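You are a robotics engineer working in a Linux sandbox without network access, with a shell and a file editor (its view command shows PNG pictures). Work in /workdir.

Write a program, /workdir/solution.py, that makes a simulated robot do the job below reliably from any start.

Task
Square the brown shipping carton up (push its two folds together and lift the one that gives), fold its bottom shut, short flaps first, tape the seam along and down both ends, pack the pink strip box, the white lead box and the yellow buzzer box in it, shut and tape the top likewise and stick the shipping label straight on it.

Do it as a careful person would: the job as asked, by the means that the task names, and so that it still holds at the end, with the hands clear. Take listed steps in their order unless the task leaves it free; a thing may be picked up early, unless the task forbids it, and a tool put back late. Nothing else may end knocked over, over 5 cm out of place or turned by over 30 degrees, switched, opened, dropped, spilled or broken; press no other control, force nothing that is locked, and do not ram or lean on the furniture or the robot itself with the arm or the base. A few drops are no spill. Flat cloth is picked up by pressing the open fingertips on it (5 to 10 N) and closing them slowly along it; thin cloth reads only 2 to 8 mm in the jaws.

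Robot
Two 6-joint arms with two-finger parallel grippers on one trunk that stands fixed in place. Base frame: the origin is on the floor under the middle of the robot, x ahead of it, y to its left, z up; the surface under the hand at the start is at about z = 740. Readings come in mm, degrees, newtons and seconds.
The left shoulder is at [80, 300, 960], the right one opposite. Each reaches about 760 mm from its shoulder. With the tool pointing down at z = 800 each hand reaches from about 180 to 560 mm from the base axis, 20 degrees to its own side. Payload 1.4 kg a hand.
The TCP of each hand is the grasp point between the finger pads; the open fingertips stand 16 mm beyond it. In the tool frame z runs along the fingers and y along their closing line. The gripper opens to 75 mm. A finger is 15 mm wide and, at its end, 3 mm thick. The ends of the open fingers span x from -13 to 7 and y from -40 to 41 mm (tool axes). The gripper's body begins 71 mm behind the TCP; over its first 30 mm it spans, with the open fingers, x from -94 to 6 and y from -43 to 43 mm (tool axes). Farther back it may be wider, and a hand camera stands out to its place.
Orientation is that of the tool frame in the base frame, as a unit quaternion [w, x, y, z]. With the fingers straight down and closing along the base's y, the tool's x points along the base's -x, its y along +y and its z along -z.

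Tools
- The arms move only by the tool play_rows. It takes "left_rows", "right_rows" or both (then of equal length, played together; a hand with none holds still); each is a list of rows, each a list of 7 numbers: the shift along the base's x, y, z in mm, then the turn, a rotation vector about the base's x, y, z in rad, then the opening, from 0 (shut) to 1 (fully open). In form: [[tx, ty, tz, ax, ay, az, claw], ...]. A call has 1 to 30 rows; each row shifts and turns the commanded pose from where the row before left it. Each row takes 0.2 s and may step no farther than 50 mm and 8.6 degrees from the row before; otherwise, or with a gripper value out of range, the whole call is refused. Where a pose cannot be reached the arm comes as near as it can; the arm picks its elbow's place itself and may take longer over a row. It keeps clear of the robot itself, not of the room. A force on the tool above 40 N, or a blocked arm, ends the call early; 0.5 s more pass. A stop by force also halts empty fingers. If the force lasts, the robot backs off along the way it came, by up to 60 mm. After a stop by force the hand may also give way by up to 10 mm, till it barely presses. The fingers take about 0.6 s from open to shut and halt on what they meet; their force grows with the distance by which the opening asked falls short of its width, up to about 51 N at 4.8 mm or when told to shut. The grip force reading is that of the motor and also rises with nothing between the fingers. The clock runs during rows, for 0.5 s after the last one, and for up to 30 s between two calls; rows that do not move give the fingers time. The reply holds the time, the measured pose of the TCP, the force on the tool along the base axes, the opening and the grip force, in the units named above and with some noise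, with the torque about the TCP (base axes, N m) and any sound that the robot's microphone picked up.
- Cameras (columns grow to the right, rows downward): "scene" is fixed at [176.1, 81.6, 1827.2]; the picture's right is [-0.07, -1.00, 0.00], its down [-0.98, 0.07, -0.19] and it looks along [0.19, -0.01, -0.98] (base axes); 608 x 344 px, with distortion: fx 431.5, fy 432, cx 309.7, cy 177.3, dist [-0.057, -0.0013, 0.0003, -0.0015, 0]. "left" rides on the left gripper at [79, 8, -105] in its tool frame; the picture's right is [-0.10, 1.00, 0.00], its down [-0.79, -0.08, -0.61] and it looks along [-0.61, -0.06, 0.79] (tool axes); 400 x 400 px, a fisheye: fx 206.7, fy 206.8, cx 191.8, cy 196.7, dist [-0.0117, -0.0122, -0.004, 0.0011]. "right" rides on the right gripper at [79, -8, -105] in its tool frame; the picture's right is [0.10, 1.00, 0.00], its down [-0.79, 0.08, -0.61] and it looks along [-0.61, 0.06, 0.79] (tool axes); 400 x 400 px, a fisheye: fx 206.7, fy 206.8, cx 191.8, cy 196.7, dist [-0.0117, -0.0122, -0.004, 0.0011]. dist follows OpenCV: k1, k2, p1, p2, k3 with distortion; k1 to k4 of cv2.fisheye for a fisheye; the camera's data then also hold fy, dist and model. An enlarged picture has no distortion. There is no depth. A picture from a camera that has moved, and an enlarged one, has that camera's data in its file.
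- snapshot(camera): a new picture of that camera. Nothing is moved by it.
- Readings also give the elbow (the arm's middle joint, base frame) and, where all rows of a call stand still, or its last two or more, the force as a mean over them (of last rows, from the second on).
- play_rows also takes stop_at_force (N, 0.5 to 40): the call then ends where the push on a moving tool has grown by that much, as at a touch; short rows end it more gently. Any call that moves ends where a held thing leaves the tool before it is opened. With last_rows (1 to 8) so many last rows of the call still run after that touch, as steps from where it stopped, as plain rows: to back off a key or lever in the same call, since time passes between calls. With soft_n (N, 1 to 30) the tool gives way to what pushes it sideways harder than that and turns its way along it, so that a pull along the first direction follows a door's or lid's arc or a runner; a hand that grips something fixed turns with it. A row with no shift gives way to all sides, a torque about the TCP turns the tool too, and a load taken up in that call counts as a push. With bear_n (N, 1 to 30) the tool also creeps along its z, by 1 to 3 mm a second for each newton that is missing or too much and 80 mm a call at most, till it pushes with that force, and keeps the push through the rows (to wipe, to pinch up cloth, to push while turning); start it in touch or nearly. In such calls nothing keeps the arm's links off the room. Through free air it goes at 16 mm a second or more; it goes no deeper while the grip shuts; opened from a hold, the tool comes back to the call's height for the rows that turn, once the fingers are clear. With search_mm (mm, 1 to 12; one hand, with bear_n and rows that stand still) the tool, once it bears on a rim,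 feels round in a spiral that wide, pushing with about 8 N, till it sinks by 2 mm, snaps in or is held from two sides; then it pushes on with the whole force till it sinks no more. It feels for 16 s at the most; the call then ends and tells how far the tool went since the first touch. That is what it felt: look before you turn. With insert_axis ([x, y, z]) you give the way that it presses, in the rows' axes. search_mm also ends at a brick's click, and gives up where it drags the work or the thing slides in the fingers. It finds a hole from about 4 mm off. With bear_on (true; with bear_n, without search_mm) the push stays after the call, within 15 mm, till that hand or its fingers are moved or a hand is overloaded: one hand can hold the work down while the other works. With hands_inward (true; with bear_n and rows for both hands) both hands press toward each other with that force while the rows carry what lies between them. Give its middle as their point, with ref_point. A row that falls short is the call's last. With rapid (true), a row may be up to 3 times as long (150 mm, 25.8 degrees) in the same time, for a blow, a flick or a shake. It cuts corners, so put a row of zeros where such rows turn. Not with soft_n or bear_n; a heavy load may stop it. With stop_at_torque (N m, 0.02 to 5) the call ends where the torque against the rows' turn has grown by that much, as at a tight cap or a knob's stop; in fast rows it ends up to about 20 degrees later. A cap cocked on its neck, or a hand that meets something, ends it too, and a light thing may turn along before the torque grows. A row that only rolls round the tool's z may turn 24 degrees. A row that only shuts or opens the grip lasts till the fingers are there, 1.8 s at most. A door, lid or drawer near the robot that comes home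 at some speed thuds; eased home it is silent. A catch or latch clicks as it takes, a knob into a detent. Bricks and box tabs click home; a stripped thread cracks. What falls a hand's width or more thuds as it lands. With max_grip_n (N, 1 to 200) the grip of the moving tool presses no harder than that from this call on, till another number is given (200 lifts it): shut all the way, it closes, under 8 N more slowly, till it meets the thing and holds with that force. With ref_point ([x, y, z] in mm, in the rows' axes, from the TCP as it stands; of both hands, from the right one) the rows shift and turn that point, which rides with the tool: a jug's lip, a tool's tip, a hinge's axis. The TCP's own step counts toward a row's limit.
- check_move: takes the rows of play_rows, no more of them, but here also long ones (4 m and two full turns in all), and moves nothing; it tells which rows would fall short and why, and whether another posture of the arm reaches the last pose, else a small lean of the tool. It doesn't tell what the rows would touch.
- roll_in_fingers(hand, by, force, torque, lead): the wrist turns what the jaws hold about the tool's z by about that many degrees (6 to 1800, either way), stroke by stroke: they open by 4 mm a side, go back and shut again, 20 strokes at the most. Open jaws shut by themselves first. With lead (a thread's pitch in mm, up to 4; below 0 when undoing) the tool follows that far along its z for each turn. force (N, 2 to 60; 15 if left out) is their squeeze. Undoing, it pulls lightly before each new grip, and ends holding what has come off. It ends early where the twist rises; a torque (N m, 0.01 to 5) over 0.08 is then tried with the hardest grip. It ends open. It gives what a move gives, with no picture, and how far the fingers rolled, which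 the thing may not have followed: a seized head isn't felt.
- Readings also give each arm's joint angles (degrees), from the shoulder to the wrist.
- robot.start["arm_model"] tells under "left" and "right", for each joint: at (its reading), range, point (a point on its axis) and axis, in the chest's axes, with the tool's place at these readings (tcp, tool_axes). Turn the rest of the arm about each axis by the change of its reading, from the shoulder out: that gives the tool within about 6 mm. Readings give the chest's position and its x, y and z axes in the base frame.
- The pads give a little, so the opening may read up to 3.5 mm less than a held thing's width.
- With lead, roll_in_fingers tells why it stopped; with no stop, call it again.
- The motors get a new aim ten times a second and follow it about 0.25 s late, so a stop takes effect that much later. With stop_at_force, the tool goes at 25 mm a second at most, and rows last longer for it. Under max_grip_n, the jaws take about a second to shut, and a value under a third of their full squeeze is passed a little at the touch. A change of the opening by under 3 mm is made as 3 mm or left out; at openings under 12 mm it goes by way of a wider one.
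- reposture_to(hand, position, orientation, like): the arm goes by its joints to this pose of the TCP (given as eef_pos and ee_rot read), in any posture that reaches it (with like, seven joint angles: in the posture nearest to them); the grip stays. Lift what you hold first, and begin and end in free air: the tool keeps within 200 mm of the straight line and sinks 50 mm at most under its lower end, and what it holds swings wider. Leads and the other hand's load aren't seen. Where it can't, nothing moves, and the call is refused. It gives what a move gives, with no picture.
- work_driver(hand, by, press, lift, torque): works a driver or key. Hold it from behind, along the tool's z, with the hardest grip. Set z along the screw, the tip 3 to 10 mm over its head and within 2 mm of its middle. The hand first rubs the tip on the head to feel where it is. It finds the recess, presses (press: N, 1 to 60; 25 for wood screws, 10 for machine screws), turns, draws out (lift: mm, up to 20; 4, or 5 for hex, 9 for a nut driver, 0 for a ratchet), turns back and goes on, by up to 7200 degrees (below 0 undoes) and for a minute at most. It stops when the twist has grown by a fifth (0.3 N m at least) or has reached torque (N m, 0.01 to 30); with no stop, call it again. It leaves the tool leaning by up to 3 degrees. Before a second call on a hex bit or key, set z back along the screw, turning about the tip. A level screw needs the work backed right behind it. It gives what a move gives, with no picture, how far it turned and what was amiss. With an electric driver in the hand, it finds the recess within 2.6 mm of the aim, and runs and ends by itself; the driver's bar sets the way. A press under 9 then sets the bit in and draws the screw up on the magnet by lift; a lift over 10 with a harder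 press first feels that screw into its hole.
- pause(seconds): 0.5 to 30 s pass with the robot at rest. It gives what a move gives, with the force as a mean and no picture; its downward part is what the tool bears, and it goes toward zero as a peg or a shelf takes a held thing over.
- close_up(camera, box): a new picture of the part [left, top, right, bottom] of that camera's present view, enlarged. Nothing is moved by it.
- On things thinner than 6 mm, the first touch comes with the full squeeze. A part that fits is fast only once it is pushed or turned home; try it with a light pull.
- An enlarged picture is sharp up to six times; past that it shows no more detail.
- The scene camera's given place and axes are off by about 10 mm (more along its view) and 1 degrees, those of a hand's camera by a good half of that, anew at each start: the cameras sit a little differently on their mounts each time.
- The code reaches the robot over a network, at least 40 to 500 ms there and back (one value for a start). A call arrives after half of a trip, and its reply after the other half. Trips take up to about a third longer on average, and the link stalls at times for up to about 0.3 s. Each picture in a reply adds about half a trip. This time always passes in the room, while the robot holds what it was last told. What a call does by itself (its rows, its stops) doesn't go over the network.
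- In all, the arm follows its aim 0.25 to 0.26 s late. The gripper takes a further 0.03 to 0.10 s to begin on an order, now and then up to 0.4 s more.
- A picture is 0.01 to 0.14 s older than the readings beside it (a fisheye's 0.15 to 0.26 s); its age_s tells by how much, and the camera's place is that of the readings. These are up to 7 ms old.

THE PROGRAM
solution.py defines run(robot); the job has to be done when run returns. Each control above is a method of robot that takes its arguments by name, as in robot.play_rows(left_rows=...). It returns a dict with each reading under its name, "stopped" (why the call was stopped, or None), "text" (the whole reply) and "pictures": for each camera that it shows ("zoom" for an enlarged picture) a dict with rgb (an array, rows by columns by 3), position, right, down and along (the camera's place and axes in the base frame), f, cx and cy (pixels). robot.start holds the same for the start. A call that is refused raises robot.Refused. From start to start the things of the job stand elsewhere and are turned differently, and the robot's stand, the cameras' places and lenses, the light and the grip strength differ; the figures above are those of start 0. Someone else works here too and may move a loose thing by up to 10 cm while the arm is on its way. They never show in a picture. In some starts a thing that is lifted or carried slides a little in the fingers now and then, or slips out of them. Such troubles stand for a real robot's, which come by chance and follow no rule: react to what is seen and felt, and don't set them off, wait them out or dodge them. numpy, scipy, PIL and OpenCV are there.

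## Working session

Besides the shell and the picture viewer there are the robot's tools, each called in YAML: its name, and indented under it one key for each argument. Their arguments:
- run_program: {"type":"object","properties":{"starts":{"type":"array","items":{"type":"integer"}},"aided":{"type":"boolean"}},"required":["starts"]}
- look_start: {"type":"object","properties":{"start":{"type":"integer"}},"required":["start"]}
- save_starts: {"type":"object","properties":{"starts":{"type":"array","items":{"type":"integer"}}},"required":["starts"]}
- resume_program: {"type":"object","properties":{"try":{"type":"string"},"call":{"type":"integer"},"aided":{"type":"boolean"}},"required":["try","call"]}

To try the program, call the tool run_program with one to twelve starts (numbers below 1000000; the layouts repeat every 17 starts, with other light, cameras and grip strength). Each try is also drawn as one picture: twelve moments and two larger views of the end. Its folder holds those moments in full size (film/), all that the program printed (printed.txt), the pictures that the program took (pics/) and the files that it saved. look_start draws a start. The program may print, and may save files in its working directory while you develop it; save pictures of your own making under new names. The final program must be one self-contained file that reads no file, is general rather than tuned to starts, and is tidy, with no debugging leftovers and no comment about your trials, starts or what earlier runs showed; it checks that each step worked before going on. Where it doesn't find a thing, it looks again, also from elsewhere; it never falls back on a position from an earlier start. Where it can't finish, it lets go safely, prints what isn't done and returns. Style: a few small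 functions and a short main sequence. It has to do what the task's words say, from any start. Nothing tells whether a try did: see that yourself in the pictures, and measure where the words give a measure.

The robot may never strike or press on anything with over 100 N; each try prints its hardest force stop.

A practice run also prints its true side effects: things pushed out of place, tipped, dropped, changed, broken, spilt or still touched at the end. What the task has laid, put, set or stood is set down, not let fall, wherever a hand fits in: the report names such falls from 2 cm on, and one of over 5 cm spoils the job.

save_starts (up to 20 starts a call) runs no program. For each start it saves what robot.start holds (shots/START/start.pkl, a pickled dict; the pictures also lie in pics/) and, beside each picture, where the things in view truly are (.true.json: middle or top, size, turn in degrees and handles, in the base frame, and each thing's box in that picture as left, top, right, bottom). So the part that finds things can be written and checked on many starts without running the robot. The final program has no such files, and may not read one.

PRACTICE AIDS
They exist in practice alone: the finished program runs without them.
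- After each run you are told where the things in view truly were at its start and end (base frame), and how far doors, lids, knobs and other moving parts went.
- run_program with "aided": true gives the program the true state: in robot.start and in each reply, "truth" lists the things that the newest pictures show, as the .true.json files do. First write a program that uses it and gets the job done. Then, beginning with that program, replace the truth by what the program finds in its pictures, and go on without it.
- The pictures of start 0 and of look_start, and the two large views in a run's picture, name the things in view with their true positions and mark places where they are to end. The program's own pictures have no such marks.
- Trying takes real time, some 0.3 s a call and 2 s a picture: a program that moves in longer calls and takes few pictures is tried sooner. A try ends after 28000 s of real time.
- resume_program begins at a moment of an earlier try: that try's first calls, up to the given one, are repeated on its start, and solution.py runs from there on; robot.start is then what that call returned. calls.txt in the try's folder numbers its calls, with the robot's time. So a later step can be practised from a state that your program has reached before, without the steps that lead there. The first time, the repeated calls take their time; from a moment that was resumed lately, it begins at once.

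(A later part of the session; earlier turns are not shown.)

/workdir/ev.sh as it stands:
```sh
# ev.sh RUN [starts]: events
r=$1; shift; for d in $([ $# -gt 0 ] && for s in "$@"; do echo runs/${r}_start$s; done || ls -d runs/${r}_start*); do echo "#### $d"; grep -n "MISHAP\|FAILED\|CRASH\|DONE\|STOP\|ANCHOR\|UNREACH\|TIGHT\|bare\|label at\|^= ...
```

run_program:
  starts: [4124,3019,4141,4158,4143,4145]
  aided: true

```text
start 4124: the program ran to its end; ended at 1360 s after 1129 calls; force stops 0; side effects: none; picture: runs/157_start4124/film.png
truly, at the start (base frame, mm): pink strip box middle [524.0, 225.0, 758.0], turned -31.0 degrees; brown shipping carton inside top [401.0, -2.0, 818.0], turned -76.0 degrees; white lead box middle [431.0, 377.0, 759.0], turned -73.0 degrees; yellow buzzer box middle [580.0, 341.0, 757.0], turned -178.0 degrees; shipping label middle [695.0, -282.0, 815.0], turned -94.0 degrees; brown shipping carton front bottom flap middle [358.0, -12.0, 742.0], turned to 0.0 degrees (shut 90.0, open 0.0); brown shipping carton left bottom flap middle [354.0, 23.0, 748.0], turned to 0.0 degrees (shut 90.0, open 0.0); brown shipping carton back bottom flap middle [394.0, -158.0, 751.0], turned to 0.0 degrees (shut 90.0, open 0.0); brown shipping carton left wall middle [436.0, 43.0, 748.0], turned to 2.0 degrees (shut 90.0, open 0.0); brown shipping carton back wall middle [480.0, -137.0, 751.0], turned to 178.0 degrees (shut 90.0, open 0.0); brown shipping carton left top flap middle [519.0, 63.0, 748.0], turned to 0.0 degrees (shut 90.0, open 0.0); brown shipping carton back top flap middle [566.0, -116.0, 751.0], turned to 0.0 degrees (shut 90.0, open 0.0)
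truly, at the end (base frame, mm): brown shipping carton middle [485.0, 2.0, 792.0], turned -91.0 degrees; shipping label middle [372.0, 2.0, 845.0], turned -2.0 degrees; brown shipping carton left top flap middle [411.0, 74.0, 839.0], turned to 89.7 degrees (shut 90.0, open 0.0); red tape gun middle [464.0, -459.0, 769.0], turned 12.0 degrees; brown shipping carton left wall middle [410.0, 112.0, 792.0], turned to 87.4 degrees (shut 90.0, open 0.0); brown shipping carton right top flap middle [405.0, -73.0, 839.0], turned to 89.7 degrees (shut 90.0, open 0.0); brown shipping carton right wall middle [406.0, -112.0, 792.0], turned to 87.4 degrees (shut 90.0, open 0.0); brown shipping carton back top flap middle [370.0, -2.0, 843.0], turned to 90.0 degrees (shut 90.0, open 0.0); brown shipping carton front top flap middle [447.0, 3.0, 843.0], turned to 90.0 degrees (shut 90.0, open 0.0); brown shipping carton back wall middle [331.0, -2.0, 792.0], turned to 92.6 degrees (shut 90.0, open 0.0)
truly, parts that move: brown shipping carton front bottom flap turns from 90 (shut) to 0 (open) degrees: 0 at the start, -2.7 to 90.3 on the way, 89.9 at the end; brown shipping carton left bottom flap turns from 90 (shut) to 0 (open) degrees: 0 at the start, 0 to 117.1 on the way, 89.7 at the end; brown shipping carton back bottom flap turns from 90 (shut) to 0 (open) degrees: 0 at the start, -4.8 to 90.3 on the way, 90 at the end; brown shipping carton left wall turns from 90 (shut) to 0 (open) degrees: 2 at the start, 2 to 115 on the way, 87.4 at the end; brown shipping carton back wall turns from 90 (shut) to 0 (open) degrees: 178 at the start, 65 to 178 on the way, 92.6 at the end; brown shipping carton left top flap turns from 90 (shut) to 0 (open) degrees: 0 at the start, -1.5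 to 122.6 on the way, 89.7 at the end; brown shipping carton back top flap turns from 90 (shut) to 0 (open) degrees: 0 at the start, -2.4 to 90.3 on the way, 90 at the end; brown shipping carton right bottom flap turns from 90 (shut) to 0 (open) degrees: -0 at the start, -0 to 118.5 on the way, 89.7 at the end

start 3019: the program ran to its end; ended at 1518 s after 1219 calls; force stops 0; side effects: none; picture: runs/157_start3019/film.png
truly, at the start (base frame, mm): brown shipping carton middle [445.0, 8.0, 742.0], turned -76.0 degrees; pink strip box middle [524.0, 225.0, 758.0], turned -31.0 degrees; brown shipping carton inside top [401.0, -2.0, 818.0], turned -76.0 degrees; white lead box middle [431.0, 377.0, 759.0], turned -73.0 degrees; yellow buzzer box middle [580.0, 341.0, 757.0], turned -178.0 degrees; shipping label middle [695.0, -282.0, 815.0], turned -94.0 degrees; brown shipping carton left bottom flap middle [354.0, 23.0, 748.0], turned to 0.0 degrees (shut 90.0, open 0.0); brown shipping carton front bottom flap middle [358.0, -12.0, 742.0], turned to 0.0 degrees (shut 90.0, open 0.0); brown shipping carton back bottom flap middle [394.0, -158.0, 751.0], turned to 0.0 degrees (shut 90.0, open 0.0); brown shipping carton left wall middle [436.0, 43.0, 748.0], turned to 2.0 degrees (shut 90.0, open 0.0); brown shipping carton right bottom flap middle [406.0, -191.0, 744.0], turned to -0.0 degrees (shut 90.0, open 0.0); brown shipping carton back wall middle [480.0, -137.0, 751.0], turned to 178.0 degrees (shut 90.0, open 0.0); brown shipping carton right wall middle [488.0, -172.0, 744.0], turned to 2.0 degrees (shut 90.0, open 0.0); brown shipping carton left top flap middle [519.0, 63.0, 748.0], turned to 0.0 degrees (shut 90.0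, open 0.0); brown shipping carton front top flap middle [531.0, 29.0, 742.0], turned to 0.0 degrees (shut 90.0, open 0.0); brown shipping carton back top flap middle [566.0, -116.0, 751.0], turned to 0.0 degrees (shut 90.0, open 0.0)
truly, at the end (base frame, mm): brown shipping carton middle [486.0, 1.0, 792.0], turned -92.0 degrees; shipping label middle [375.0, 3.0, 845.0], turned -4.0 degrees; red tape gun middle [460.0, -458.0, 769.0], turned 13.0 degrees; brown shipping carton left top flap middle [413.0, 74.0, 839.0], turned to 89.7 degrees (shut 90.0, open 0.0); brown shipping carton left wall middle [413.0, 112.0, 792.0], turned to 87.5 degrees (shut 90.0, open 0.0); brown shipping carton right top flap middle [405.0, -73.0, 839.0], turned to 89.7 degrees (shut 90.0, open 0.0); brown shipping carton right wall middle [405.0, -112.0, 792.0], turned to 87.5 degrees (shut 90.0, open 0.0); brown shipping carton back top flap middle [370.0, -2.0, 843.0], turned to 90.0 degrees (shut 90.0, open 0.0); brown shipping carton front top flap middle [448.0, 2.0, 843.0], turned to 89.9 degrees (shut 90.0, open 0.0); brown shipping carton back wall middle [332.0, 0.0, 792.0], turned to 92.5 degrees (shut 90.0, open 0.0)
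truly, parts that move: brown shipping carton left bottom flap turns from 90 (shut) to 0 (open) degrees: 0 at the start, 0 to 119.8 on the way, 89.7 at the end; brown shipping carton front bottom flap turns from 90 (shut) to 0 (open) degrees: 0 at the start, -8.2 to 90.3 on the way, 89.9 at the end; brown shipping carton back bottom flap turns from 90 (shut) to 0 (open) degrees: 0 at the start, -3.9 to 90.3 on the way, 90 at the end; brown shipping carton left wall turns from 90 (shut) to 0 (open) degrees: 2 at the start, 2 to 121.4 on the way, 87.5 at the end; brown shipping carton right bottom flap turns from 90 (shut) to 0 (open) degrees: -0 at the start, -1.2 to 123.6 on the way, 89.7 at the end; brown shipping carton back wall turns from 90 (shut) to 0 (open) degrees: 178 at the start, 58.6 to 178 on the way, 92.5 at the end; brown shipping carton right wall turns from 90 (shut) to 0 (open) degrees: 2 at the start, 2 to 121.4 on the way, 87.5 at the end; brown shipping carton left top flap turns from 90 (shut) to 0 (open) degrees: 0 at the start, -5 to 120.4 on the way, 89.7 at the end

start 4141: the program ran to its end; ended at 1562 s after 1123 calls; force stops 0; side effects: none; picture: runs/157_start4141/film.png
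truly, at the start (base frame, mm): brown shipping carton middle [445.0, 8.0, 742.0], turned -76.0 degrees; pink strip box middle [524.0, 225.0, 758.0], turned -31.0 degrees; brown shipping carton inside top [401.0, -2.0, 818.0], turned -76.0 degrees; white lead box middle [431.0, 377.0, 759.0], turned -73.0 degrees; yellow buzzer box middle [580.0, 341.0, 757.0], turned -178.0 degrees; shipping label middle [695.0, -282.0, 815.0], turned -94.0 degrees; brown shipping carton front bottom flap middle [358.0, -12.0, 742.0], turned to 0.0 degrees (shut 90.0, open 0.0); brown shipping carton left bottom flap middle [354.0, 23.0, 748.0], turned to 0.0 degrees (shut 90.0, open 0.0); brown shipping carton back bottom flap middle [394.0, -158.0, 751.0], turned to 0.0 degrees (shut 90.0, open 0.0); brown shipping carton left wall middle [436.0, 43.0, 748.0], turned to 2.0 degrees (shut 90.0, open 0.0); brown shipping carton back wall middle [480.0, -137.0, 751.0], turned to 178.0 degrees (shut 90.0, open 0.0); brown shipping carton left top flap middle [519.0, 63.0, 748.0], turned to 0.0 degrees (shut 90.0, open 0.0); brown shipping carton front top flap middle [531.0, 29.0, 742.0], turned to 0.0 degrees (shut 90.0, open 0.0); brown shipping carton back top flap middle [566.0, -116.0, 751.0], turned to 0.0 degrees (shut 90.0, open 0.0)
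truly, at the end (base frame, mm): brown shipping carton middle [501.0, -18.0, 792.0], turned -91.0 degrees; shipping label middle [394.0, -18.0, 845.0], turned -1.0 degrees; red tape gun middle [460.0, -457.0, 769.0], turned 13.0 degrees; brown shipping carton right top flap middle [421.0, -93.0, 839.0], turned to 89.7 degrees (shut 90.0, open 0.0); brown shipping carton left top flap middle [427.0, 54.0, 839.0], turned to 89.7 degrees (shut 90.0, open 0.0); brown shipping carton right wall middle [422.0, -131.0, 792.0], turned to 87.4 degrees (shut 90.0, open 0.0); brown shipping carton left wall middle [426.0, 92.0, 792.0], turned to 87.4 degrees (shut 90.0, open 0.0); brown shipping carton back top flap middle [386.0, -22.0, 843.0], turned to 89.9 degrees (shut 90.0, open 0.0); brown shipping carton back wall middle [347.0, -21.0, 792.0], turned to 92.6 degrees (shut 90.0, open 0.0); brown shipping carton front top flap middle [463.0, -17.0, 843.0], turned to 89.9 degrees (shut 90.0, open 0.0)
truly, parts that move: brown shipping carton front bottom flap turns from 90 (shut) to 0 (open) degrees: 0 at the start, -1.5 to 90.3 on the way, 89.9 at the end; brown shipping carton left bottom flap turns from 90 (shut) to 0 (open) degrees: 0 at the start, 0 to 112.9 on the way, 89.7 at the end; brown shipping carton back bottom flap turns from 90 (shut) to 0 (open) degrees: 0 at the start, -3.8 to 90.3 on the way, 90 at the end; brown shipping carton left wall turns from 90 (shut) to 0 (open) degrees: 2 at the start, 2 to 118.1 on the way, 87.4 at the end; brown shipping carton back wall turns from 90 (shut) to 0 (open) degrees: 178 at the start, 61.9 to 178 on the way, 92.6 at the end; brown shipping carton left top flap turns from 90 (shut) to 0 (open) degrees: 0 at the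 start, -1.3 to 123.6 on the way, 89.7 at the end; brown shipping carton front top flap turns from 90 (shut) to 0 (open) degrees: 0 at the start, -7 to 90.3 on the way, 89.9 at the end; brown shipping carton back top flap turns from 90 (shut) to 0 (open) degrees: 0 at the start, -2.5 to 90.3 on the way, 89.9 at the end

start 4158: the program ran to its end; ended at 1472 s after 1152 calls; force stops 0; side effects: none; picture: runs/157_start4158/film.png
truly, at the start (base frame, mm): brown shipping carton middle [445.0, 8.0, 742.0], turned -76.0 degrees; pink strip box middle [524.0, 225.0, 758.0], turned -31.0 degrees; brown shipping carton inside top [401.0, -2.0, 818.0], turned -76.0 degrees; white lead box middle [431.0, 377.0, 759.0], turned -73.0 degrees; yellow buzzer box middle [580.0, 341.0, 757.0], turned -178.0 degrees; shipping label middle [695.0, -282.0, 815.0], turned -94.0 degrees; brown shipping carton front bottom flap middle [358.0, -12.0, 742.0], turned to 0.0 degrees (shut 90.0, open 0.0); brown shipping carton left bottom flap middle [354.0, 23.0, 748.0], turned to 0.0 degrees (shut 90.0, open 0.0); brown shipping carton back bottom flap middle [394.0, -158.0, 751.0], turned to 0.0 degrees (shut 90.0, open 0.0); brown shipping carton left wall middle [436.0, 43.0, 748.0], turned to 2.0 degrees (shut 90.0, open 0.0); brown shipping carton back wall middle [480.0, -137.0, 751.0], turned to 178.0 degrees (shut 90.0, open 0.0); brown shipping carton left top flap middle [519.0, 63.0, 748.0], turned to 0.0 degrees (shut 90.0, open 0.0); brown shipping carton front top flap middle [531.0, 29.0, 742.0], turned to 0.0 degrees (shut 90.0, open 0.0); brown shipping carton back top flap middle [566.0, -116.0, 751.0], turned to 0.0 degrees (shut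 90.0, open 0.0)
truly, at the end (base frame, mm): brown shipping carton middle [500.0, -22.0, 792.0], turned -93.0 degrees; shipping label middle [394.0, -17.0, 845.0], turned -4.0 degrees; red tape gun middle [464.0, -454.0, 769.0], turned 13.0 degrees; brown shipping carton right top flap middle [418.0, -95.0, 839.0], turned to 89.7 degrees (shut 90.0, open 0.0); brown shipping carton right wall middle [418.0, -133.0, 792.0], turned to 87.4 degrees (shut 90.0, open 0.0); brown shipping carton left top flap middle [429.0, 52.0, 839.0], turned to 89.7 degrees (shut 90.0, open 0.0); brown shipping carton left wall middle [429.0, 90.0, 792.0], turned to 87.4 degrees (shut 90.0, open 0.0); brown shipping carton back top flap middle [385.0, -23.0, 843.0], turned to 89.9 degrees (shut 90.0, open 0.0); brown shipping carton back wall middle [347.0, -21.0, 792.0], turned to 92.6 degrees (shut 90.0, open 0.0); brown shipping carton front top flap middle [462.0, -20.0, 843.0], turned to 90.0 degrees (shut 90.0, open 0.0)
truly, parts that move: brown shipping carton front bottom flap turns from 90 (shut) to 0 (open) degrees: 0 at the start, -1.6 to 90.3 on the way, 89.9 at the end; brown shipping carton left bottom flap turns from 90 (shut) to 0 (open) degrees: 0 at the start, 0 to 109.9 on the way, 89.7 at the end; brown shipping carton back bottom flap turns from 90 (shut) to 0 (open) degrees: 0 at the start, -6.7 to 90.3 on the way, 90 at the end; brown shipping carton left wall turns from 90 (shut) to 0 (open) degrees: 2 at the start, 2 to 120.1 on the way, 87.4 at the end; brown shipping carton back wall turns from 90 (shut) to 0 (open) degrees: 178 at the start, 59.9 to 178 on the way, 92.6 at the end; brown shipping carton left top flap turns from 90 (shut) to 0 (open)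 degrees: 0 at the start, -1.7 to 123.8 on the way, 89.7 at the end; brown shipping carton front top flap turns from 90 (shut) to 0 (open) degrees: 0 at the start, -7.2 to 90.3 on the way, 90 at the end; brown shipping carton back top flap turns from 90 (shut) to 0 (open) degrees: 0 at the start, -1.9 to 90.3 on the way, 89.9 at the end

start 4143: the program ran to its end; ended at 1680 s after 1311 calls; force stops 0; side effects: none; picture: runs/157_start4143/film.png
truly, at the start (base frame, mm): pink strip box middle [338.0, 217.0, 758.0], turned 178.0 degrees; brown shipping carton inside top [368.0, 3.0, 818.0], turned -93.0 degrees; white lead box middle [453.0, 308.0, 759.0], turned 11.0 degrees; yellow buzzer box middle [617.0, 151.0, 757.0], turned -45.0 degrees; shipping label middle [605.0, -335.0, 815.0], turned -83.0 degrees; brown shipping carton back bottom flap middle [315.0, -144.0, 751.0], turned to 0.0 degrees (shut 90.0, open 0.0); brown shipping carton left bottom flap middle [329.0, 40.0, 748.0], turned to 0.0 degrees (shut 90.0, open 0.0); brown shipping carton back wall middle [403.0, -149.0, 751.0], turned to 178.0 degrees (shut 90.0, open 0.0); brown shipping carton front bottom flap middle [323.0, 5.0, 742.0], turned to 0.0 degrees (shut 90.0, open 0.0); brown shipping carton left wall middle [414.0, 35.0, 748.0], turned to 2.0 degrees (shut 90.0, open 0.0); brown shipping carton back top flap middle [492.0, -155.0, 751.0], turned to 0.0 degrees (shut 90.0, open 0.0); brown shipping carton left top flap middle [499.0, 30.0, 748.0], turned to 0.0 degrees (shut 90.0, open 0.0); brown shipping carton front top flap middle [501.0, -5.0, 742.0], turned to 0.0 degrees (shut 90.0, open 0.0); label feeder middle [630.0, -332.0, 777.0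], turned -83.0 degrees
truly, at the end (base frame, mm): brown shipping carton middle [485.0, 19.0, 792.0], turned -89.0 degrees; shipping label middle [380.0, 20.0, 845.0], turned 0.0 degrees; brown shipping carton left top flap middle [408.0, 88.0, 839.0], turned to 89.7 degrees (shut 90.0, open 0.0); brown shipping carton left wall middle [406.0, 126.0, 792.0], turned to 87.4 degrees (shut 90.0, open 0.0); red tape gun middle [472.0, -498.0, 769.0], turned -2.0 degrees; brown shipping carton right top flap middle [408.0, -60.0, 839.0], turned to 89.7 degrees (shut 90.0, open 0.0); brown shipping carton right wall middle [410.0, -98.0, 792.0], turned to 87.4 degrees (shut 90.0, open 0.0); brown shipping carton back top flap middle [369.0, 10.0, 843.0], turned to 89.8 degrees (shut 90.0, open 0.0); brown shipping carton front top flap middle [446.0, 18.0, 843.0], turned to 90.0 degrees (shut 90.0, open 0.0); label feeder middle [630.0, -332.0, 777.0], turned -83.0 degrees; brown shipping carton back wall middle [331.0, 9.0, 792.0], turned to 92.6 degrees (shut 90.0, open 0.0)
truly, parts that move: brown shipping carton back bottom flap turns from 90 (shut) to 0 (open) degrees: 0 at the start, -4 to 90.3 on the way, 90 at the end; brown shipping carton left bottom flap turns from 90 (shut) to 0 (open) degrees: 0 at the start, 0 to 118.1 on the way, 89.7 at the end; brown shipping carton back wall turns from 90 (shut) to 0 (open) degrees: 178 at the start, 62 to 178 on the way, 92.6 at the end; brown shipping carton front bottom flap turns from 90 (shut) to 0 (open) degrees: 0 at the start, -2 to 90.3 on the way, 90 at the end; brown shipping carton left wall turns from 90 (shut) to 0 (open) degrees: 2 at the start, 2 to 118 on the way, 87.4 at the end; brown shipping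 carton back top flap turns from 90 (shut) to 0 (open) degrees: 0 at the start, -1.7 to 90.3 on the way, 89.8 at the end; brown shipping carton left top flap turns from 90 (shut) to 0 (open) degrees: 0 at the start, -2.2 to 123.3 on the way, 89.7 at the end; brown shipping carton front top flap turns from 90 (shut) to 0 (open) degrees: 0 at the start, -7.1 to 90.3 on the way, 90 at the end

start 4145: the program ran to its end; ended at 1423 s after 1201 calls; force stops 0; side effects: none; picture: runs/157_start4145/film.png
truly, at the start (base frame, mm): brown shipping carton middle [365.0, -102.0, 742.0], turned -83.0 degrees; pink strip box middle [557.0, -39.0, 758.0], turned 89.0 degrees; brown shipping carton inside top [320.0, -107.0, 818.0], turned -83.0 degrees; white lead box middle [389.0, 237.0, 759.0], turned 34.0 degrees; yellow buzzer box middle [328.0, 114.0, 757.0], turned 42.0 degrees; shipping label middle [594.0, -382.0, 815.0], turned -115.0 degrees; brown shipping carton front bottom flap middle [276.0, -113.0, 742.0], turned to 0.0 degrees (shut 90.0, open 0.0); brown shipping carton back bottom flap middle [295.0, -261.0, 751.0], turned to 0.0 degrees (shut 90.0, open 0.0); brown shipping carton left bottom flap middle [276.0, -77.0, 748.0], turned to 0.0 degrees (shut 90.0, open 0.0); brown shipping carton back wall middle [383.0, -251.0, 751.0], turned to 178.0 degrees (shut 90.0, open 0.0); brown shipping carton left wall middle [360.0, -67.0, 748.0], turned to 2.0 degrees (shut 90.0, open 0.0); brown shipping carton left top flap middle [445.0, -57.0, 748.0], turned to 0.0 degrees (shut 90.0, open 0.0); brown shipping carton front top flap middle [453.0, -91.0, 742.0], turned to 0.0 degrees (shut 90.0, open 0.0); brown shipping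 carton back top flap middle [471.0, -240.0, 751.0], turned to 0.0 degrees (shut 90.0, open 0.0); label feeder middle [617.0, -393.0, 777.0], turned -115.0 degrees
truly, at the end (base frame, mm): brown shipping carton middle [499.0, 21.0, 792.0], turned -87.0 degrees; shipping label middle [392.0, 19.0, 845.0], turned 4.0 degrees; brown shipping carton right top flap middle [426.0, -61.0, 839.0], turned to 89.7 degrees (shut 90.0, open 0.0); brown shipping carton right wall middle [429.0, -99.0, 792.0], turned to 87.4 degrees (shut 90.0, open 0.0); brown shipping carton left top flap middle [420.0, 87.0, 839.0], turned to 89.7 degrees (shut 90.0, open 0.0); brown shipping carton left wall middle [416.0, 125.0, 792.0], turned to 87.4 degrees (shut 90.0, open 0.0); red tape gun middle [479.0, -564.0, 769.0], turned 4.0 degrees; brown shipping carton back top flap middle [385.0, 8.0, 843.0], turned to 90.0 degrees (shut 90.0, open 0.0); label feeder middle [617.0, -393.0, 777.0], turned -115.0 degrees; brown shipping carton back wall middle [346.0, 5.0, 792.0], turned to 92.6 degrees (shut 90.0, open 0.0); brown shipping carton front top flap middle [461.0, 18.0, 843.0], turned to 90.0 degrees (shut 90.0, open 0.0)
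truly, parts that move: brown shipping carton front bottom flap turns from 90 (shut) to 0 (open) degrees: 0 at the start, -1.6 to 90.3 on the way, 90 at the end; brown shipping carton back bottom flap turns from 90 (shut) to 0 (open) degrees: 0 at the start, -7.1 to 90.3 on the way, 90 at the end; brown shipping carton left bottom flap turns from 90 (shut) to 0 (open) degrees: 0 at the start, 0 to 116.5 on the way, 89.7 at the end; brown shipping carton back wall turns from 90 (shut) to 0 (open) degrees: 178 at the start, 61.5 to 178 on the way, 92.6 at the end; brown shipping carton left wall turns from 90 (shut) to 0 (open) degrees: 2 at the start, 2 to 118.5 on the way, 87.4 at the end; brown shipping carton left top flap turns from 90 (shut) to 0 (open) degrees: 0 at the start, -1.9 to 127.4 on the way, 89.7 at the end; brown shipping carton front top flap turns from 90 (shut) to 0 (open) degrees: 0 at the start, -7.4 to 90.3 on the way, 90 at the end; brown shipping carton back top flap turns from 90 (shut) to 0 (open) degrees: 0 at the start, -2.9 to 90.3 on the way, 90 at the end
```

```bash
cd /workdir && N=8 bash ev.sh 157 | grep -v "held thing left the tool \[\] \[\]" | cut -c1-160; grep -h "bare" runs/157_start*/log.txt | tr -d '\n'; echo; python3 lat.py 157 | head -12
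```

```text
#### runs/157_start3019
[4] 159:    bare 0 0 0
[11] 339:    label at (([  4.3, -34. ]), (177.43198740466107))
[12] 341:DONE t1518
#### runs/157_start4124
[4] 146:    bare 0 0 0
[11] 321:    label at (([  0.8, -34. ]), (-177.37446802770913))
[12] 323:DONE t1360
#### runs/157_start4141
[4] 118:STOP gun slid [ 0.2  0.  -8.3] 1.5
[4] 143:    bare 0 0 0
[9] 255:STOP gun slid [ 2.8 -0.  -6.6] 1.1
[9] 284:    bare 0 0 0
[11] 320:    label at (([ -2.5, -31. ]), (-177.87559375675193))
[12] 322:DONE t1562
#### runs/157_start4143
[1] 62:MISHAP the flat carton could not be drawn into place call 308 
[4] 194:    bare 0 0 0
[9] 296:STOP gun slid [  0.7   0.  -11.7] 2.5
[9] 320:    bare 0 0 0
[11] 360:    label at (([ -5.2, -28. ]), (176.52741995465448))
[12] 362:DONE t1680
#### runs/157_start4145
[4] 163:    bare 0 0 0
[5] 170:UNREACHABLE left [419.8 155.3 935.7] (([  0.9,  40.6,  82.6,  84.8, -75.6,  93.2]), (3.1836338311671994))
[9] 297:    bare 0 0 0
[11] 333:    label at (([ -8.1, -31. ]), (-177.1456725634806))
[12] 335:DONE t1423
#### runs/157_start4158
[4] 156:    bare 0 0 0
[9] 294:    bare 0 0 0
[11] 328:    label at (([ -1.6, -28. ]), (177.8717398818542))
[12] 330:DONE t1472
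    bare 0 0 0    bare 0 0 0    bare 0 0 0    bare 0 0 0    bare 0 0 0    bare 0 0 0    bare 0 0 0    bare 0 0 0    bare 0 0 0    bare 0 0 0    bare 0 0 0    bare 0 0 0
12 sits | cartonY x4 | yaw x4 | gripz x3 | up down
mean [-12.3   1.5   1.2  -0.9  -0.3  -0.3  -0.1  -0.3  -0.1   5.2   4.2   4.2  -0.4   0.2]
sd   [5.8 2.1 2.2 2.2 2.3 0.2 0.4 1.2 0.7 1.7 1.8 2.8 1.4 1.3]
157_start3019 [-12.    3.2   2.2  -5.3  -4.6  -0.1  -0.3  -1.4   0.3   6.3   5.9   7.2  -1.7   0.4]
157_start3019 [-7.4  3.9  5.  -0.6 -3.7 -0.3  0.7 -0.6  0.6  5.   4.4  6.  -0.8 -3.2]
157_start4124 [-26.7   3.4   1.4  -4.1  -2.9  -0.5  -0.6  -3.   -1.6   9.6   8.1   7.8  -2.2   0.4]
157_start4124 [-7.4  3.1  3.1 -0.5 -1.  -0.2  0.2 -0.2 -0.9  7.5  6.1  6.1 -0.   0.4]
157_start4141 [-15.7   3.5   3.7   2.5   3.1  -0.5  -0.6  -0.7  -0.5   4.    2.2   3.7  -1.9   1. ]
157_start4141 [-12.8   2.4   2.6   0.3   2.7  -0.6  -0.2   0.5  -0.8   5.    3.1   4.8   0.2   0.1]
157_start4158 [-10.6  -3.5  -3.8  -3.5   1.5  -0.1   0.3   0.5   0.9   3.5   4.3   5.5  -1.9  -0.8]
157_start4158 [-6.9  1.1  0.4 -0.9  1.3 -0.3  0.4  2.3 -0.3  4.3  4.1  6.5 -1.5 -0.2]
gripz on sits [-0.1, 3.25]
```

```bash
cd /workdir && python3 strip.py && cp final.py solution.py && cp final.py final_v4.py && rm -rf fin_v4 && cp -r fin fin_v4; grep -nE "\blog\(|DEV|truth|open\(|pickle|#D|status\(|start [0-9]|trial" solution.py | head; grep -c "#" solution.py; sed -n 1,22p solution.py; tail -32 solution.py
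```

```text
undefined set()
2692 lines; over 160: 0 over 140: 0 over 120: 0
713:        logs = 100 * np.log(cv2.GaussianBlur(view.rgb.astype(np.float32), (0, 0), 0.6) + 2)
966:    logs = 100 * np.log(resample(view, cv2.GaussianBlur(view.rgb.astype(np.float32), (0, 0), 1), grid) + 2)
1321:    logs = 100 * np.log(cv2.GaussianBlur(view.rgb.astype(np.float32), (0, 0), 0.7) + 8)
15
"""Square a flat carton up, fold and tape its bottom, pack three boxes, fold and tape its top and label it.

The robot first calibrates its joints and cameras by the printed marks that it sees. From then on it keeps a model of
the carton, fits it to new pictures after every move, and takes a step up again where a check fails.
The main sequence is STEPS at the end. Lengths are in mm, angles in degrees and forces in newtons; poses are 4 x 4
matrices.
"""
import copy
import itertools
import re
from collections import namedtuple
from contextlib import suppress
from functools import partial
import numpy as np
import cv2
from scipy.ndimage import gaussian_filter1d
from scipy.optimize import minimize
from scipy.sparse import coo_matrix
from scipy.sparse.csgraph import connected_components
from scipy.spatial.distance import cdist
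from scipy.spatial.transform import Rotation

    """Do a step; after a mishap let go, look again and take the step up from where things stand."""
    for k in range(tries):
        try:
            if k and rig.carton is not None:
                find_carton(rig)
                for name in list(rig.things):
                    with suppress(Failed):
                        locate(rig, name)
            return step(rig)
        except rig.mishaps as mishap:
            let_go(rig)
            if k == tries - 1:
                raise Failed(mishap)


STEPS = [(survey, 'finding the things'), (erect, 'squaring the carton up'),
         (fold_bottom_short_flaps, "folding the bottom's short flaps"),
         (fold_long_flaps, "folding the bottom's long flaps"), (tape_seam, 'taping the bottom'),
         (turn_over, 'turning the carton over'), (pack, 'packing the boxes'),
         (fold_top_short_flaps, "folding the top's short flaps"), (fold_long_flaps, "folding the top's long flaps"),
         (tape_seam, 'taping the top'), (put_gun_back, 'putting the tape gun back'),
         (stick_label, 'sticking the label on'), (withdraw, 'drawing the hands back')]


def run(robot):
    rig = Rig(robot)
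    for k, (step, _) in enumerate(STEPS):
        try:
            attempt(rig, step)
        except Failed as mishap:
            print('Stopped, as %s. Not done: %s.' % (mishap, ', '.join(aim for _, aim in STEPS[k:])))
            return
```

run_program:
  starts: [4209,4210,4211,4212,4213,4214,4215,4216,4217,4218,4219,4220]

```text
start 4209: the program ran to its end; ended at 1328 s after 1116 calls; force stops 0; side effects: none; picture: runs/158_start4209/film.png
truly, at the start (base frame, mm): brown shipping carton middle [445.0, 8.0, 742.0], turned -76.0 degrees; pink strip box middle [524.0, 225.0, 758.0], turned -31.0 degrees; brown shipping carton inside top [401.0, -2.0, 818.0], turned -76.0 degrees; white lead box middle [431.0, 377.0, 759.0], turned -73.0 degrees; yellow buzzer box middle [580.0, 341.0, 757.0], turned -178.0 degrees; shipping label middle [695.0, -282.0, 815.0], turned -94.0 degrees; brown shipping carton front bottom flap middle [358.0, -12.0, 742.0], turned to 0.0 degrees (shut 90.0, open 0.0); brown shipping carton left bottom flap middle [354.0, 23.0, 748.0], turned to 0.0 degrees (shut 90.0, open 0.0); brown shipping carton back bottom flap middle [394.0, -158.0, 751.0], turned to 0.0 degrees (shut 90.0, open 0.0); brown shipping carton left wall middle [436.0, 43.0, 748.0], turned to 2.0 degrees (shut 90.0, open 0.0); brown shipping carton back wall middle [480.0, -137.0, 751.0], turned to 178.0 degrees (shut 90.0, open 0.0); brown shipping carton left top flap middle [519.0, 63.0, 748.0], turned to 0.0 degrees (shut 90.0, open 0.0); brown shipping carton front top flap middle [531.0, 29.0, 742.0], turned to 0.0 degrees (shut 90.0, open 0.0); brown shipping carton back top flap middle [566.0, -116.0, 751.0], turned to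 0.0 degrees (shut 90.0, open 0.0)
truly, at the end (base frame, mm): brown shipping carton middle [499.0, -23.0, 792.0], turned -93.0 degrees; shipping label middle [391.0, -19.0, 845.0], turned -3.0 degrees; red tape gun middle [462.0, -459.0, 769.0], turned 12.0 degrees; brown shipping carton right top flap middle [417.0, -96.0, 839.0], turned to 89.7 degrees (shut 90.0, open 0.0); brown shipping carton right wall middle [417.0, -134.0, 792.0], turned to 87.4 degrees (shut 90.0, open 0.0); brown shipping carton left top flap middle [427.0, 51.0, 839.0], turned to 89.7 degrees (shut 90.0, open 0.0); brown shipping carton left wall middle [427.0, 89.0, 792.0], turned to 87.4 degrees (shut 90.0, open 0.0); brown shipping carton back top flap middle [383.0, -24.0, 843.0], turned to 90.0 degrees (shut 90.0, open 0.0); brown shipping carton back wall middle [345.0, -22.0, 792.0], turned to 92.6 degrees (shut 90.0, open 0.0); brown shipping carton front top flap middle [460.0, -21.0, 843.0], turned to 90.0 degrees (shut 90.0, open 0.0)
truly, parts that move: brown shipping carton front bottom flap turns from 90 (shut) to 0 (open) degrees: 0 at the start, -1.5 to 90.3 on the way, 90 at the end; brown shipping carton left bottom flap turns from 90 (shut) to 0 (open) degrees: 0 at the start, 0 to 114.7 on the way, 89.7 at the end; brown shipping carton back bottom flap turns from 90 (shut) to 0 (open) degrees: 0 at the start, -7.1 to 90.3 on the way, 90 at the end; brown shipping carton left wall turns from 90 (shut) to 0 (open) degrees: 2 at the start, 2 to 119.9 on the way, 87.4 at the end; brown shipping carton back wall turns from 90 (shut) to 0 (open) degrees: 178 at the start, 60.1 to 178 on the way, 92.6 at the end; brown shipping carton left top flap turns from 90 (shut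) to 0 (open) degrees: 0 at the start, -0.5 to 121.6 on the way, 89.7 at the end; brown shipping carton front top flap turns from 90 (shut) to 0 (open) degrees: 0 at the start, -7.2 to 90.3 on the way, 90 at the end; brown shipping carton back top flap turns from 90 (shut) to 0 (open) degrees: 0 at the start, -2.4 to 90.3 on the way, 90 at the end

start 4210: the program ran to its end; ended at 1535 s after 1162 calls; force stops 0; side effects: none; picture: runs/158_start4210/film.png
truly, at the start (base frame, mm): brown shipping carton middle [370.0, -5.0, 742.0], turned -90.0 degrees; pink strip box middle [435.0, 272.0, 758.0], turned 74.0 degrees; brown shipping carton inside top [325.0, -5.0, 818.0], turned -90.0 degrees; white lead box middle [253.0, 295.0, 759.0], turned 25.0 degrees; yellow buzzer box middle [550.0, 146.0, 757.0], turned 58.0 degrees; shipping label middle [505.0, -350.0, 815.0], turned -90.0 degrees; brown shipping carton back bottom flap middle [281.0, -155.0, 751.0], turned to 0.0 degrees (shut 90.0, open 0.0); brown shipping carton back wall middle [370.0, -155.0, 751.0], turned to 178.0 degrees (shut 90.0, open 0.0); brown shipping carton front bottom flap middle [281.0, -5.0, 742.0], turned to 0.0 degrees (shut 90.0, open 0.0); brown shipping carton left bottom flap middle [285.0, 30.0, 748.0], turned to 0.0 degrees (shut 90.0, open 0.0); brown shipping carton left wall middle [370.0, 30.0, 748.0], turned to 2.0 degrees (shut 90.0, open 0.0); brown shipping carton back top flap middle [459.0, -155.0, 751.0], turned to 0.0 degrees (shut 90.0, open 0.0); brown shipping carton front top flap middle [459.0, -5.0, 742.0], turned to 0.0 degrees (shut 90.0, open 0.0); brown shipping carton left top flap middle [455.0, 30.0, 748.0], turned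 to 0.0 degrees (shut 90.0, open 0.0); label feeder middle [531.0, -350.0, 777.0], turned -90.0 degrees; leaflet middle [719.0, -30.0, 873.0], turned -90.0 degrees
truly, at the end (base frame, mm): brown shipping carton middle [503.0, -10.0, 792.0], turned -92.0 degrees; shipping label middle [398.0, -6.0, 845.0], turned -3.0 degrees; red tape gun middle [396.0, -477.0, 769.0], turned 10.0 degrees; label feeder middle [531.0, -350.0, 777.0], turned -90.0 degrees; brown shipping carton right top flap middle [423.0, -84.0, 839.0], turned to 89.7 degrees (shut 90.0, open 0.0); brown shipping carton right wall middle [423.0, -123.0, 792.0], turned to 87.5 degrees (shut 90.0, open 0.0); brown shipping carton left top flap middle [430.0, 63.0, 839.0], turned to 89.7 degrees (shut 90.0, open 0.0); brown shipping carton left wall middle [430.0, 101.0, 792.0], turned to 87.5 degrees (shut 90.0, open 0.0); brown shipping carton back top flap middle [388.0, -13.0, 843.0], turned to 90.0 degrees (shut 90.0, open 0.0); brown shipping carton back wall middle [350.0, -12.0, 792.0], turned to 92.5 degrees (shut 90.0, open 0.0); brown shipping carton front top flap middle [465.0, -9.0, 843.0], turned to 90.0 degrees (shut 90.0, open 0.0)
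truly, parts that move: brown shipping carton back bottom flap turns from 90 (shut) to 0 (open) degrees: 0 at the start, -4.4 to 90.3 on the way, 90 at the end; brown shipping carton back wall turns from 90 (shut) to 0 (open) degrees: 178 at the start, 60.4 to 178 on the way, 92.5 at the end; brown shipping carton front bottom flap turns from 90 (shut) to 0 (open) degrees: 0 at the start, -1.8 to 90.3 on the way, 90 at the end; brown shipping carton left bottom flap turns from 90 (shut) to 0 (open) degrees: 0 at the start, 0 to 97 on the way, 89.7 at the end; brown shipping carton left wall turns from 90 (shut) to 0 (open) degrees: 2 at the start, 2 to 119.6 on the way, 87.5 at the end; brown shipping carton back top flap turns from 90 (shut) to 0 (open) degrees: 0 at the start, -3.9 to 90.3 on the way, 90 at the end; brown shipping carton front top flap turns from 90 (shut) to 0 (open) degrees: 0 at the start, -7.3 to 90.3 on the way, 90 at the end; brown shipping carton left top flap turns from 90 (shut) to 0 (open) degrees: 0 at the start, -1.3 to 122.4 on the way, 89.7 at the end

start 4211: the program ran to its end; ended at 1443 s after 1218 calls; force stops 0; side effects: none; picture: runs/158_start4211/film.png
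truly, at the start (base frame, mm): brown shipping carton middle [412.0, 0.0, 742.0], turned -93.0 degrees; pink strip box middle [338.0, 217.0, 758.0], turned 178.0 degrees; brown shipping carton inside top [368.0, 3.0, 818.0], turned -93.0 degrees; white lead box middle [453.0, 308.0, 759.0], turned 11.0 degrees; yellow buzzer box middle [617.0, 151.0, 757.0], turned -45.0 degrees; shipping label middle [605.0, -335.0, 815.0], turned -83.0 degrees; brown shipping carton back bottom flap middle [315.0, -144.0, 751.0], turned to 0.0 degrees (shut 90.0, open 0.0); brown shipping carton front bottom flap middle [323.0, 5.0, 742.0], turned to 0.0 degrees (shut 90.0, open 0.0); brown shipping carton left bottom flap middle [329.0, 40.0, 748.0], turned to 0.0 degrees (shut 90.0, open 0.0); brown shipping carton back wall middle [403.0, -149.0, 751.0], turned to 178.0 degrees (shut 90.0, open 0.0); brown shipping carton left wall middle [414.0, 35.0, 748.0], turned to 2.0 degrees (shut 90.0, open 0.0); brown shipping carton back top flap middle [492.0, -155.0, 751.0], turned to 0.0 degrees (shut 90.0, open 0.0); brown shipping carton front top flap middle [501.0, -5.0, 742.0], turned to 0.0 degrees (shut 90.0, open 0.0); brown shipping carton left top flap middle [499.0, 30.0, 748.0], turned to 0.0 degrees (shut 90.0, open 0.0)
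truly, at the end (base frame, mm): brown shipping carton middle [504.0, 0.0, 792.0], turned -88.0 degrees; shipping label middle [396.0, -4.0, 845.0], turned 1.0 degrees; brown shipping carton right top flap middle [428.0, -79.0, 839.0], turned to 89.7 degrees (shut 90.0, open 0.0); brown shipping carton right wall middle [431.0, -117.0, 792.0], turned to 87.4 degrees (shut 90.0, open 0.0); brown shipping carton left top flap middle [427.0, 69.0, 839.0], turned to 89.7 degrees (shut 90.0, open 0.0); red tape gun middle [479.0, -505.0, 769.0], turned -2.0 degrees; brown shipping carton left wall middle [424.0, 107.0, 792.0], turned to 87.4 degrees (shut 90.0, open 0.0); brown shipping carton back top flap middle [389.0, -9.0, 843.0], turned to 89.8 degrees (shut 90.0, open 0.0); label feeder middle [630.0, -332.0, 777.0], turned -83.0 degrees; brown shipping carton back wall middle [351.0, -11.0, 792.0], turned to 92.6 degrees (shut 90.0, open 0.0); brown shipping carton front top flap middle [466.0, -1.0, 843.0], turned to 90.0 degrees (shut 90.0, open 0.0)
truly, parts that move: brown shipping carton back bottom flap turns from 90 (shut) to 0 (open) degrees: 0 at the start, -4 to 90.3 on the way, 90 at the end; brown shipping carton front bottom flap turns from 90 (shut) to 0 (open) degrees: 0 at the start, -2.7 to 90.3 on the way, 90 at the end; brown shipping carton left bottom flap turns from 90 (shut) to 0 (open) degrees: 0 at the start, 0 to 111.6 on the way, 89.7 at the end; brown shipping carton back wall turns from 90 (shut) to 0 (open) degrees: 178 at the start, 62.3 to 178 on the way, 92.6 at the end; brown shipping carton left wall turns from 90 (shut) to 0 (open) degrees: 2 at the start, 2 to 117.7 on the way, 87.4 at the end; brown shipping carton back top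 flap turns from 90 (shut) to 0 (open) degrees: 0 at the start, -3 to 90.3 on the way, 89.8 at the end; brown shipping carton front top flap turns from 90 (shut) to 0 (open) degrees: 0 at the start, -7.4 to 90.3 on the way, 90 at the end; brown shipping carton left top flap turns from 90 (shut) to 0 (open) degrees: 0 at the start, -2.3 to 122.9 on the way, 89.7 at the end

start 4212: the program ran to its end; ended at 1404 s after 1256 calls; force stops 0; side effects: none; picture: runs/158_start4212/film.png
truly, at the start (base frame, mm): brown shipping carton middle [261.0, -80.0, 742.0], turned -80.0 degrees; pink strip box middle [332.0, 186.0, 758.0], turned 36.0 degrees; brown shipping carton inside top [217.0, -88.0, 818.0], turned -80.0 degrees; white lead box middle [229.0, 336.0, 759.0], turned 129.0 degrees; yellow buzzer box middle [455.0, 149.0, 757.0], turned -12.0 degrees; shipping label middle [543.0, -408.0, 815.0], turned -66.0 degrees; brown shipping carton back top flap middle [375.0, -212.0, 751.0], turned to 0.0 degrees (shut 90.0, open 0.0); brown shipping carton back wall middle [287.0, -228.0, 751.0], turned to 178.0 degrees (shut 90.0, open 0.0); brown shipping carton left top flap middle [338.0, -30.0, 748.0], turned to 0.0 degrees (shut 90.0, open 0.0); brown shipping carton front top flap middle [348.0, -64.0, 742.0], turned to 0.0 degrees (shut 90.0, open 0.0); brown shipping carton left wall middle [254.0, -46.0, 748.0], turned to 2.0 degrees (shut 90.0, open 0.0); brown shipping carton back bottom flap middle [200.0, -243.0, 751.0], turned to 0.0 degrees (shut 90.0, open 0.0); brown shipping carton front bottom flap middle [173.0, -96.0, 742.0], turned to 0.0 degrees (shut 90.0, open 0.0); brown shipping carton left bottom flap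 middle [171.0, -61.0, 748.0], turned to 0.0 degrees (shut 90.0, open 0.0); red tape gun middle [323.0, -478.0, 769.0], turned 3.0 degrees; label feeder middle [567.0, -397.0, 777.0], turned -66.0 degrees
truly, at the end (base frame, mm): brown shipping carton middle [497.0, 20.0, 792.0], turned -89.0 degrees; shipping label middle [388.0, 17.0, 845.0], turned 0.0 degrees; red tape gun middle [324.0, -479.0, 769.0], turned 3.0 degrees; brown shipping carton left top flap middle [420.0, 89.0, 839.0], turned to 89.8 degrees (shut 90.0, open 0.0); brown shipping carton left wall middle [418.0, 127.0, 792.0], turned to 87.5 degrees (shut 90.0, open 0.0); brown shipping carton right top flap middle [420.0, -59.0, 839.0], turned to 89.8 degrees (shut 90.0, open 0.0); label feeder middle [566.0, -397.0, 777.0], turned -66.0 degrees; brown shipping carton right wall middle [422.0, -97.0, 792.0], turned to 87.5 degrees (shut 90.0, open 0.0); brown shipping carton back top flap middle [382.0, 11.0, 843.0], turned to 90.1 degrees (shut 90.0, open 0.0); brown shipping carton front top flap middle [459.0, 19.0, 843.0], turned to 90.0 degrees (shut 90.0, open 0.0); brown shipping carton back wall middle [343.0, 10.0, 792.0], turned to 92.5 degrees (shut 90.0, open 0.0)
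truly, parts that move: brown shipping carton back top flap turns from 90 (shut) to 0 (open) degrees: 0 at the start, -1.5 to 90.3 on the way, 90.1 at the end; brown shipping carton back wall turns from 90 (shut) to 0 (open) degrees: 178 at the start, 62.2 to 178 on the way, 92.5 at the end; brown shipping carton left top flap turns from 90 (shut) to 0 (open) degrees: 0 at the start, -0.6 to 127.7 on the way, 89.8 at the end; brown shipping carton front top flap turns from 90 (shut) to 0 (open) degrees: 0 at the start, -7.3 to 90.3 on the way, 90 at the end; brown shipping carton left wall turns from 90 (shut) to 0 (open) degrees: 2 at the start, 2 to 117.8 on the way, 87.5 at the end; brown shipping carton back bottom flap turns from 90 (shut) to 0 (open) degrees: 0 at the start, -7.2 to 90.3 on the way, 90 at the end; brown shipping carton front bottom flap turns from 90 (shut) to 0 (open) degrees: 0 at the start, -2.5 to 90.3 on the way, 89.9 at the end; brown shipping carton left bottom flap turns from 90 (shut) to 0 (open) degrees: 0 at the start, 0 to 119.5 on the way, 89.7 at the end

start 4213: the program ran to its end; ended at 1441 s after 1148 calls; force stops 0; side effects: none; picture: runs/158_start4213/film.png
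truly, at the start (base frame, mm): pink strip box middle [557.0, -39.0, 758.0], turned 89.0 degrees; brown shipping carton inside top [320.0, -107.0, 818.0], turned -83.0 degrees; white lead box middle [389.0, 237.0, 759.0], turned 34.0 degrees; yellow buzzer box middle [328.0, 114.0, 757.0], turned 42.0 degrees; shipping label middle [594.0, -382.0, 815.0], turned -115.0 degrees; brown shipping carton back wall middle [383.0, -251.0, 751.0], turned to 178.0 degrees (shut 90.0, open 0.0); brown shipping carton back bottom flap middle [295.0, -261.0, 751.0], turned to 0.0 degrees (shut 90.0, open 0.0); brown shipping carton left bottom flap middle [276.0, -77.0, 748.0], turned to 0.0 degrees (shut 90.0, open 0.0); brown shipping carton front bottom flap middle [276.0, -113.0, 742.0], turned to 0.0 degrees (shut 90.0, open 0.0); brown shipping carton back top flap middle [471.0, -240.0, 751.0], turned to 0.0 degrees (shut 90.0, open 0.0); brown shipping carton left wall middle [360.0, -67.0, 748.0], turned to 2.0 degrees (shut 90.0, open 0.0); brown shipping carton front top flap middle [453.0, -91.0, 742.0], turned to 0.0 degrees (shut 90.0, open 0.0); brown shipping carton left top flap middle [445.0, -57.0, 748.0], turned to 0.0 degrees (shut 90.0, open 0.0); label feeder middle [617.0, -393.0, 777.0], turned -115.0 degrees; leaflet middle [726.0, -84.0, 873.0], turned -93.0 degrees; red tape gun middle [479.0, -562.0, 769.0], turned 4.0 degrees
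truly, at the end (base frame, mm): brown shipping carton middle [499.0, 23.0, 792.0], turned -83.0 degrees; shipping label middle [388.0, 14.0, 845.0], turned 7.0 degrees; brown shipping carton right top flap middle [430.0, -63.0, 839.0], turned to 89.7 degrees (shut 90.0, open 0.0); brown shipping carton right wall middle [436.0, -101.0, 792.0], turned to 87.4 degrees (shut 90.0, open 0.0); brown shipping carton left top flap middle [416.0, 84.0, 839.0], turned to 89.7 degrees (shut 90.0, open 0.0); brown shipping carton left wall middle [409.0, 122.0, 792.0], turned to 87.4 degrees (shut 90.0, open 0.0); brown shipping carton back top flap middle [385.0, 3.0, 843.0], turned to 90.0 degrees (shut 90.0, open 0.0); red tape gun middle [483.0, -565.0, 769.0], turned 4.0 degrees; label feeder middle [617.0, -393.0, 777.0], turned -115.0 degrees; brown shipping carton back wall middle [347.0, -2.0, 792.0], turned to 92.6 degrees (shut 90.0, open 0.0); brown shipping carton front top flap middle [461.0, 18.0, 843.0], turned to 90.0 degrees (shut 90.0, open 0.0)
truly, parts that move: brown shipping carton back wall turns from 90 (shut) to 0 (open) degrees: 178 at the start, 61.9 to 178 on the way, 92.6 at the end; brown shipping carton back bottom flap turns from 90 (shut) to 0 (open) degrees: 0 at the start, -7.1 to 90.3 on the way, 90 at the end; brown shipping carton left bottom flap turns from 90 (shut) to 0 (open) degrees: 0 at the start, 0 to 106 on the way, 89.7 at the end; brown shipping carton front bottom flap turns from 90 (shut) to 0 (open) degrees: 0 at the start, -1.8 to 90.3 on the way, 90 at the end; brown shipping carton back top flap turns from 90 (shut) to 0 (open) degrees: 0 at the start, -5 to 90.3 on the way, 90 at the end; brown shipping carton left wall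 turns from 90 (shut) to 0 (open) degrees: 2 at the start, 2 to 118.1 on the way, 87.4 at the end; brown shipping carton front top flap turns from 90 (shut) to 0 (open) degrees: 0 at the start, -7.1 to 90.3 on the way, 90 at the end; brown shipping carton left top flap turns from 90 (shut) to 0 (open) degrees: 0 at the start, -2.2 to 122.7 on the way, 89.7 at the end

start 4214: the program ran to its end; ended at 2054 s after 1506 calls; force stops 0; side effects: none; picture: runs/158_start4214/film.png
truly, at the start (base frame, mm): brown shipping carton middle [349.0, 8.0, 742.0], turned -122.0 degrees; pink strip box middle [366.0, 252.0, 758.0], turned 144.0 degrees; brown shipping carton inside top [311.0, 31.0, 818.0], turned -122.0 degrees; white lead box middle [220.0, 367.0, 759.0], turned -120.0 degrees; yellow buzzer box middle [423.0, 382.0, 757.0], turned 95.0 degrees; shipping label middle [460.0, -293.0, 815.0], turned -90.0 degrees; red tape gun middle [344.0, -436.0, 769.0], turned -2.0 degrees; label feeder middle [486.0, -293.0, 777.0], turned -90.0 degrees; brown shipping carton left bottom flap middle [295.0, 82.0, 748.0], turned to 0.0 degrees (shut 90.0, open 0.0); brown shipping carton right top flap middle [325.0, -194.0, 744.0], turned to -0.0 degrees (shut 90.0, open 0.0); brown shipping carton back top flap middle [346.0, -166.0, 751.0], turned to 0.0 degrees (shut 90.0, open 0.0); brown shipping carton left wall middle [367.0, 38.0, 748.0], turned to 2.0 degrees (shut 90.0, open 0.0); brown shipping carton front bottom flap middle [273.0, 54.0, 742.0], turned to 0.0 degrees (shut 90.0, open 0.0); brown shipping carton right wall middle [252.0, -150.0, 744.0], turned to 2.0 degrees (shut 90.0, open 0.0); brown shipping carton back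 wall middle [271.0, -120.0, 751.0], turned to 178.0 degrees (shut 90.0, open 0.0); brown shipping carton left top flap middle [440.0, -7.0, 748.0], turned to 0.0 degrees (shut 90.0, open 0.0)
truly, at the end (base frame, mm): brown shipping carton middle [314.0, -2.0, 866.0], turned -92.0 degrees; pink strip box middle [391.0, 476.0, 758.0], turned 179.0 degrees; brown shipping carton inside top [391.0, -4.0, 911.0], turned -92.0 degrees; white lead box middle [243.0, 401.0, 759.0], turned 179.0 degrees; yellow buzzer box middle [423.0, 382.0, 757.0], turned 95.0 degrees; shipping label middle [460.0, -293.0, 815.0], turned -90.0 degrees; red tape gun middle [357.0, -451.0, 769.0], turned 24.0 degrees; brown shipping carton right wall middle [388.0, -119.0, 866.0], turned to 87.4 degrees (shut 90.0, open 0.0); brown shipping carton right bottom flap middle [391.0, -81.0, 914.0], turned to 88.8 degrees (shut 90.0, open 0.0); brown shipping carton left wall middle [394.0, 104.0, 866.0], turned to 87.4 degrees (shut 90.0, open 0.0); brown shipping carton left bottom flap middle [392.0, 66.0, 914.0], turned to 88.7 degrees (shut 90.0, open 0.0); label feeder middle [486.0, -293.0, 777.0], turned -90.0 degrees; brown shipping carton right top flap middle [388.0, -119.0, 782.0], turned to 0.0 degrees (shut 90.0, open 0.0); brown shipping carton front bottom flap middle [344.0, -3.0, 941.0], turned to 51.4 degrees (shut 90.0, open 0.0); brown shipping carton left top flap middle [394.0, 105.0, 782.0], turned to -0.5 degrees (shut 90.0, open 0.0); brown shipping carton back bottom flap middle [438.0, -12.0, 941.0], turned to 51.9 degrees (shut 90.0, open 0.0)
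truly, parts that move: brown shipping carton left bottom flap turns from 90 (shut) to 0 (open) degrees: 0 at the start, 0 to 90.8 on the way, 88.7 at the end; brown shipping carton right top flap turns from 90 (shut) to 0 (open) degrees: -0 at the start, -0 to -0 on the way, 0 at the end; brown shipping carton back top flap turns from 90 (shut) to 0 (open) degrees: 0 at the start, -8.3 to 3.9 on the way, 0.4 at the end; brown shipping carton left wall turns from 90 (shut) to 0 (open) degrees: 2 at the start, 2 to 115.4 on the way, 87.4 at the end; brown shipping carton front bottom flap turns from 90 (shut) to 0 (open) degrees: 0 at the start, -7 to 90.3 on the way, 51.4 at the end; brown shipping carton right wall turns from 90 (shut) to 0 (open) degrees: 2 at the start, 2 to 115.4 on the way, 87.4 at the end; brown shipping carton back wall turns from 90 (shut) to 0 (open) degrees: 178 at the start, 64.6 to 178 on the way, 92.6 at the end; brown shipping carton left top flap turns from 90 (shut) to 0 (open) degrees: 0 at the start, -1.1 to 0 on the way, -0.5 at the end
Stopped, as the tape does not hold the flaps along the seam and down both ends. Not done: taping the bottom, turning the carton over, packing the boxes, folding the top's short flaps, folding the top's long flaps, taping the top, putting the tape gun back, sticking the label on, drawing the hands back.

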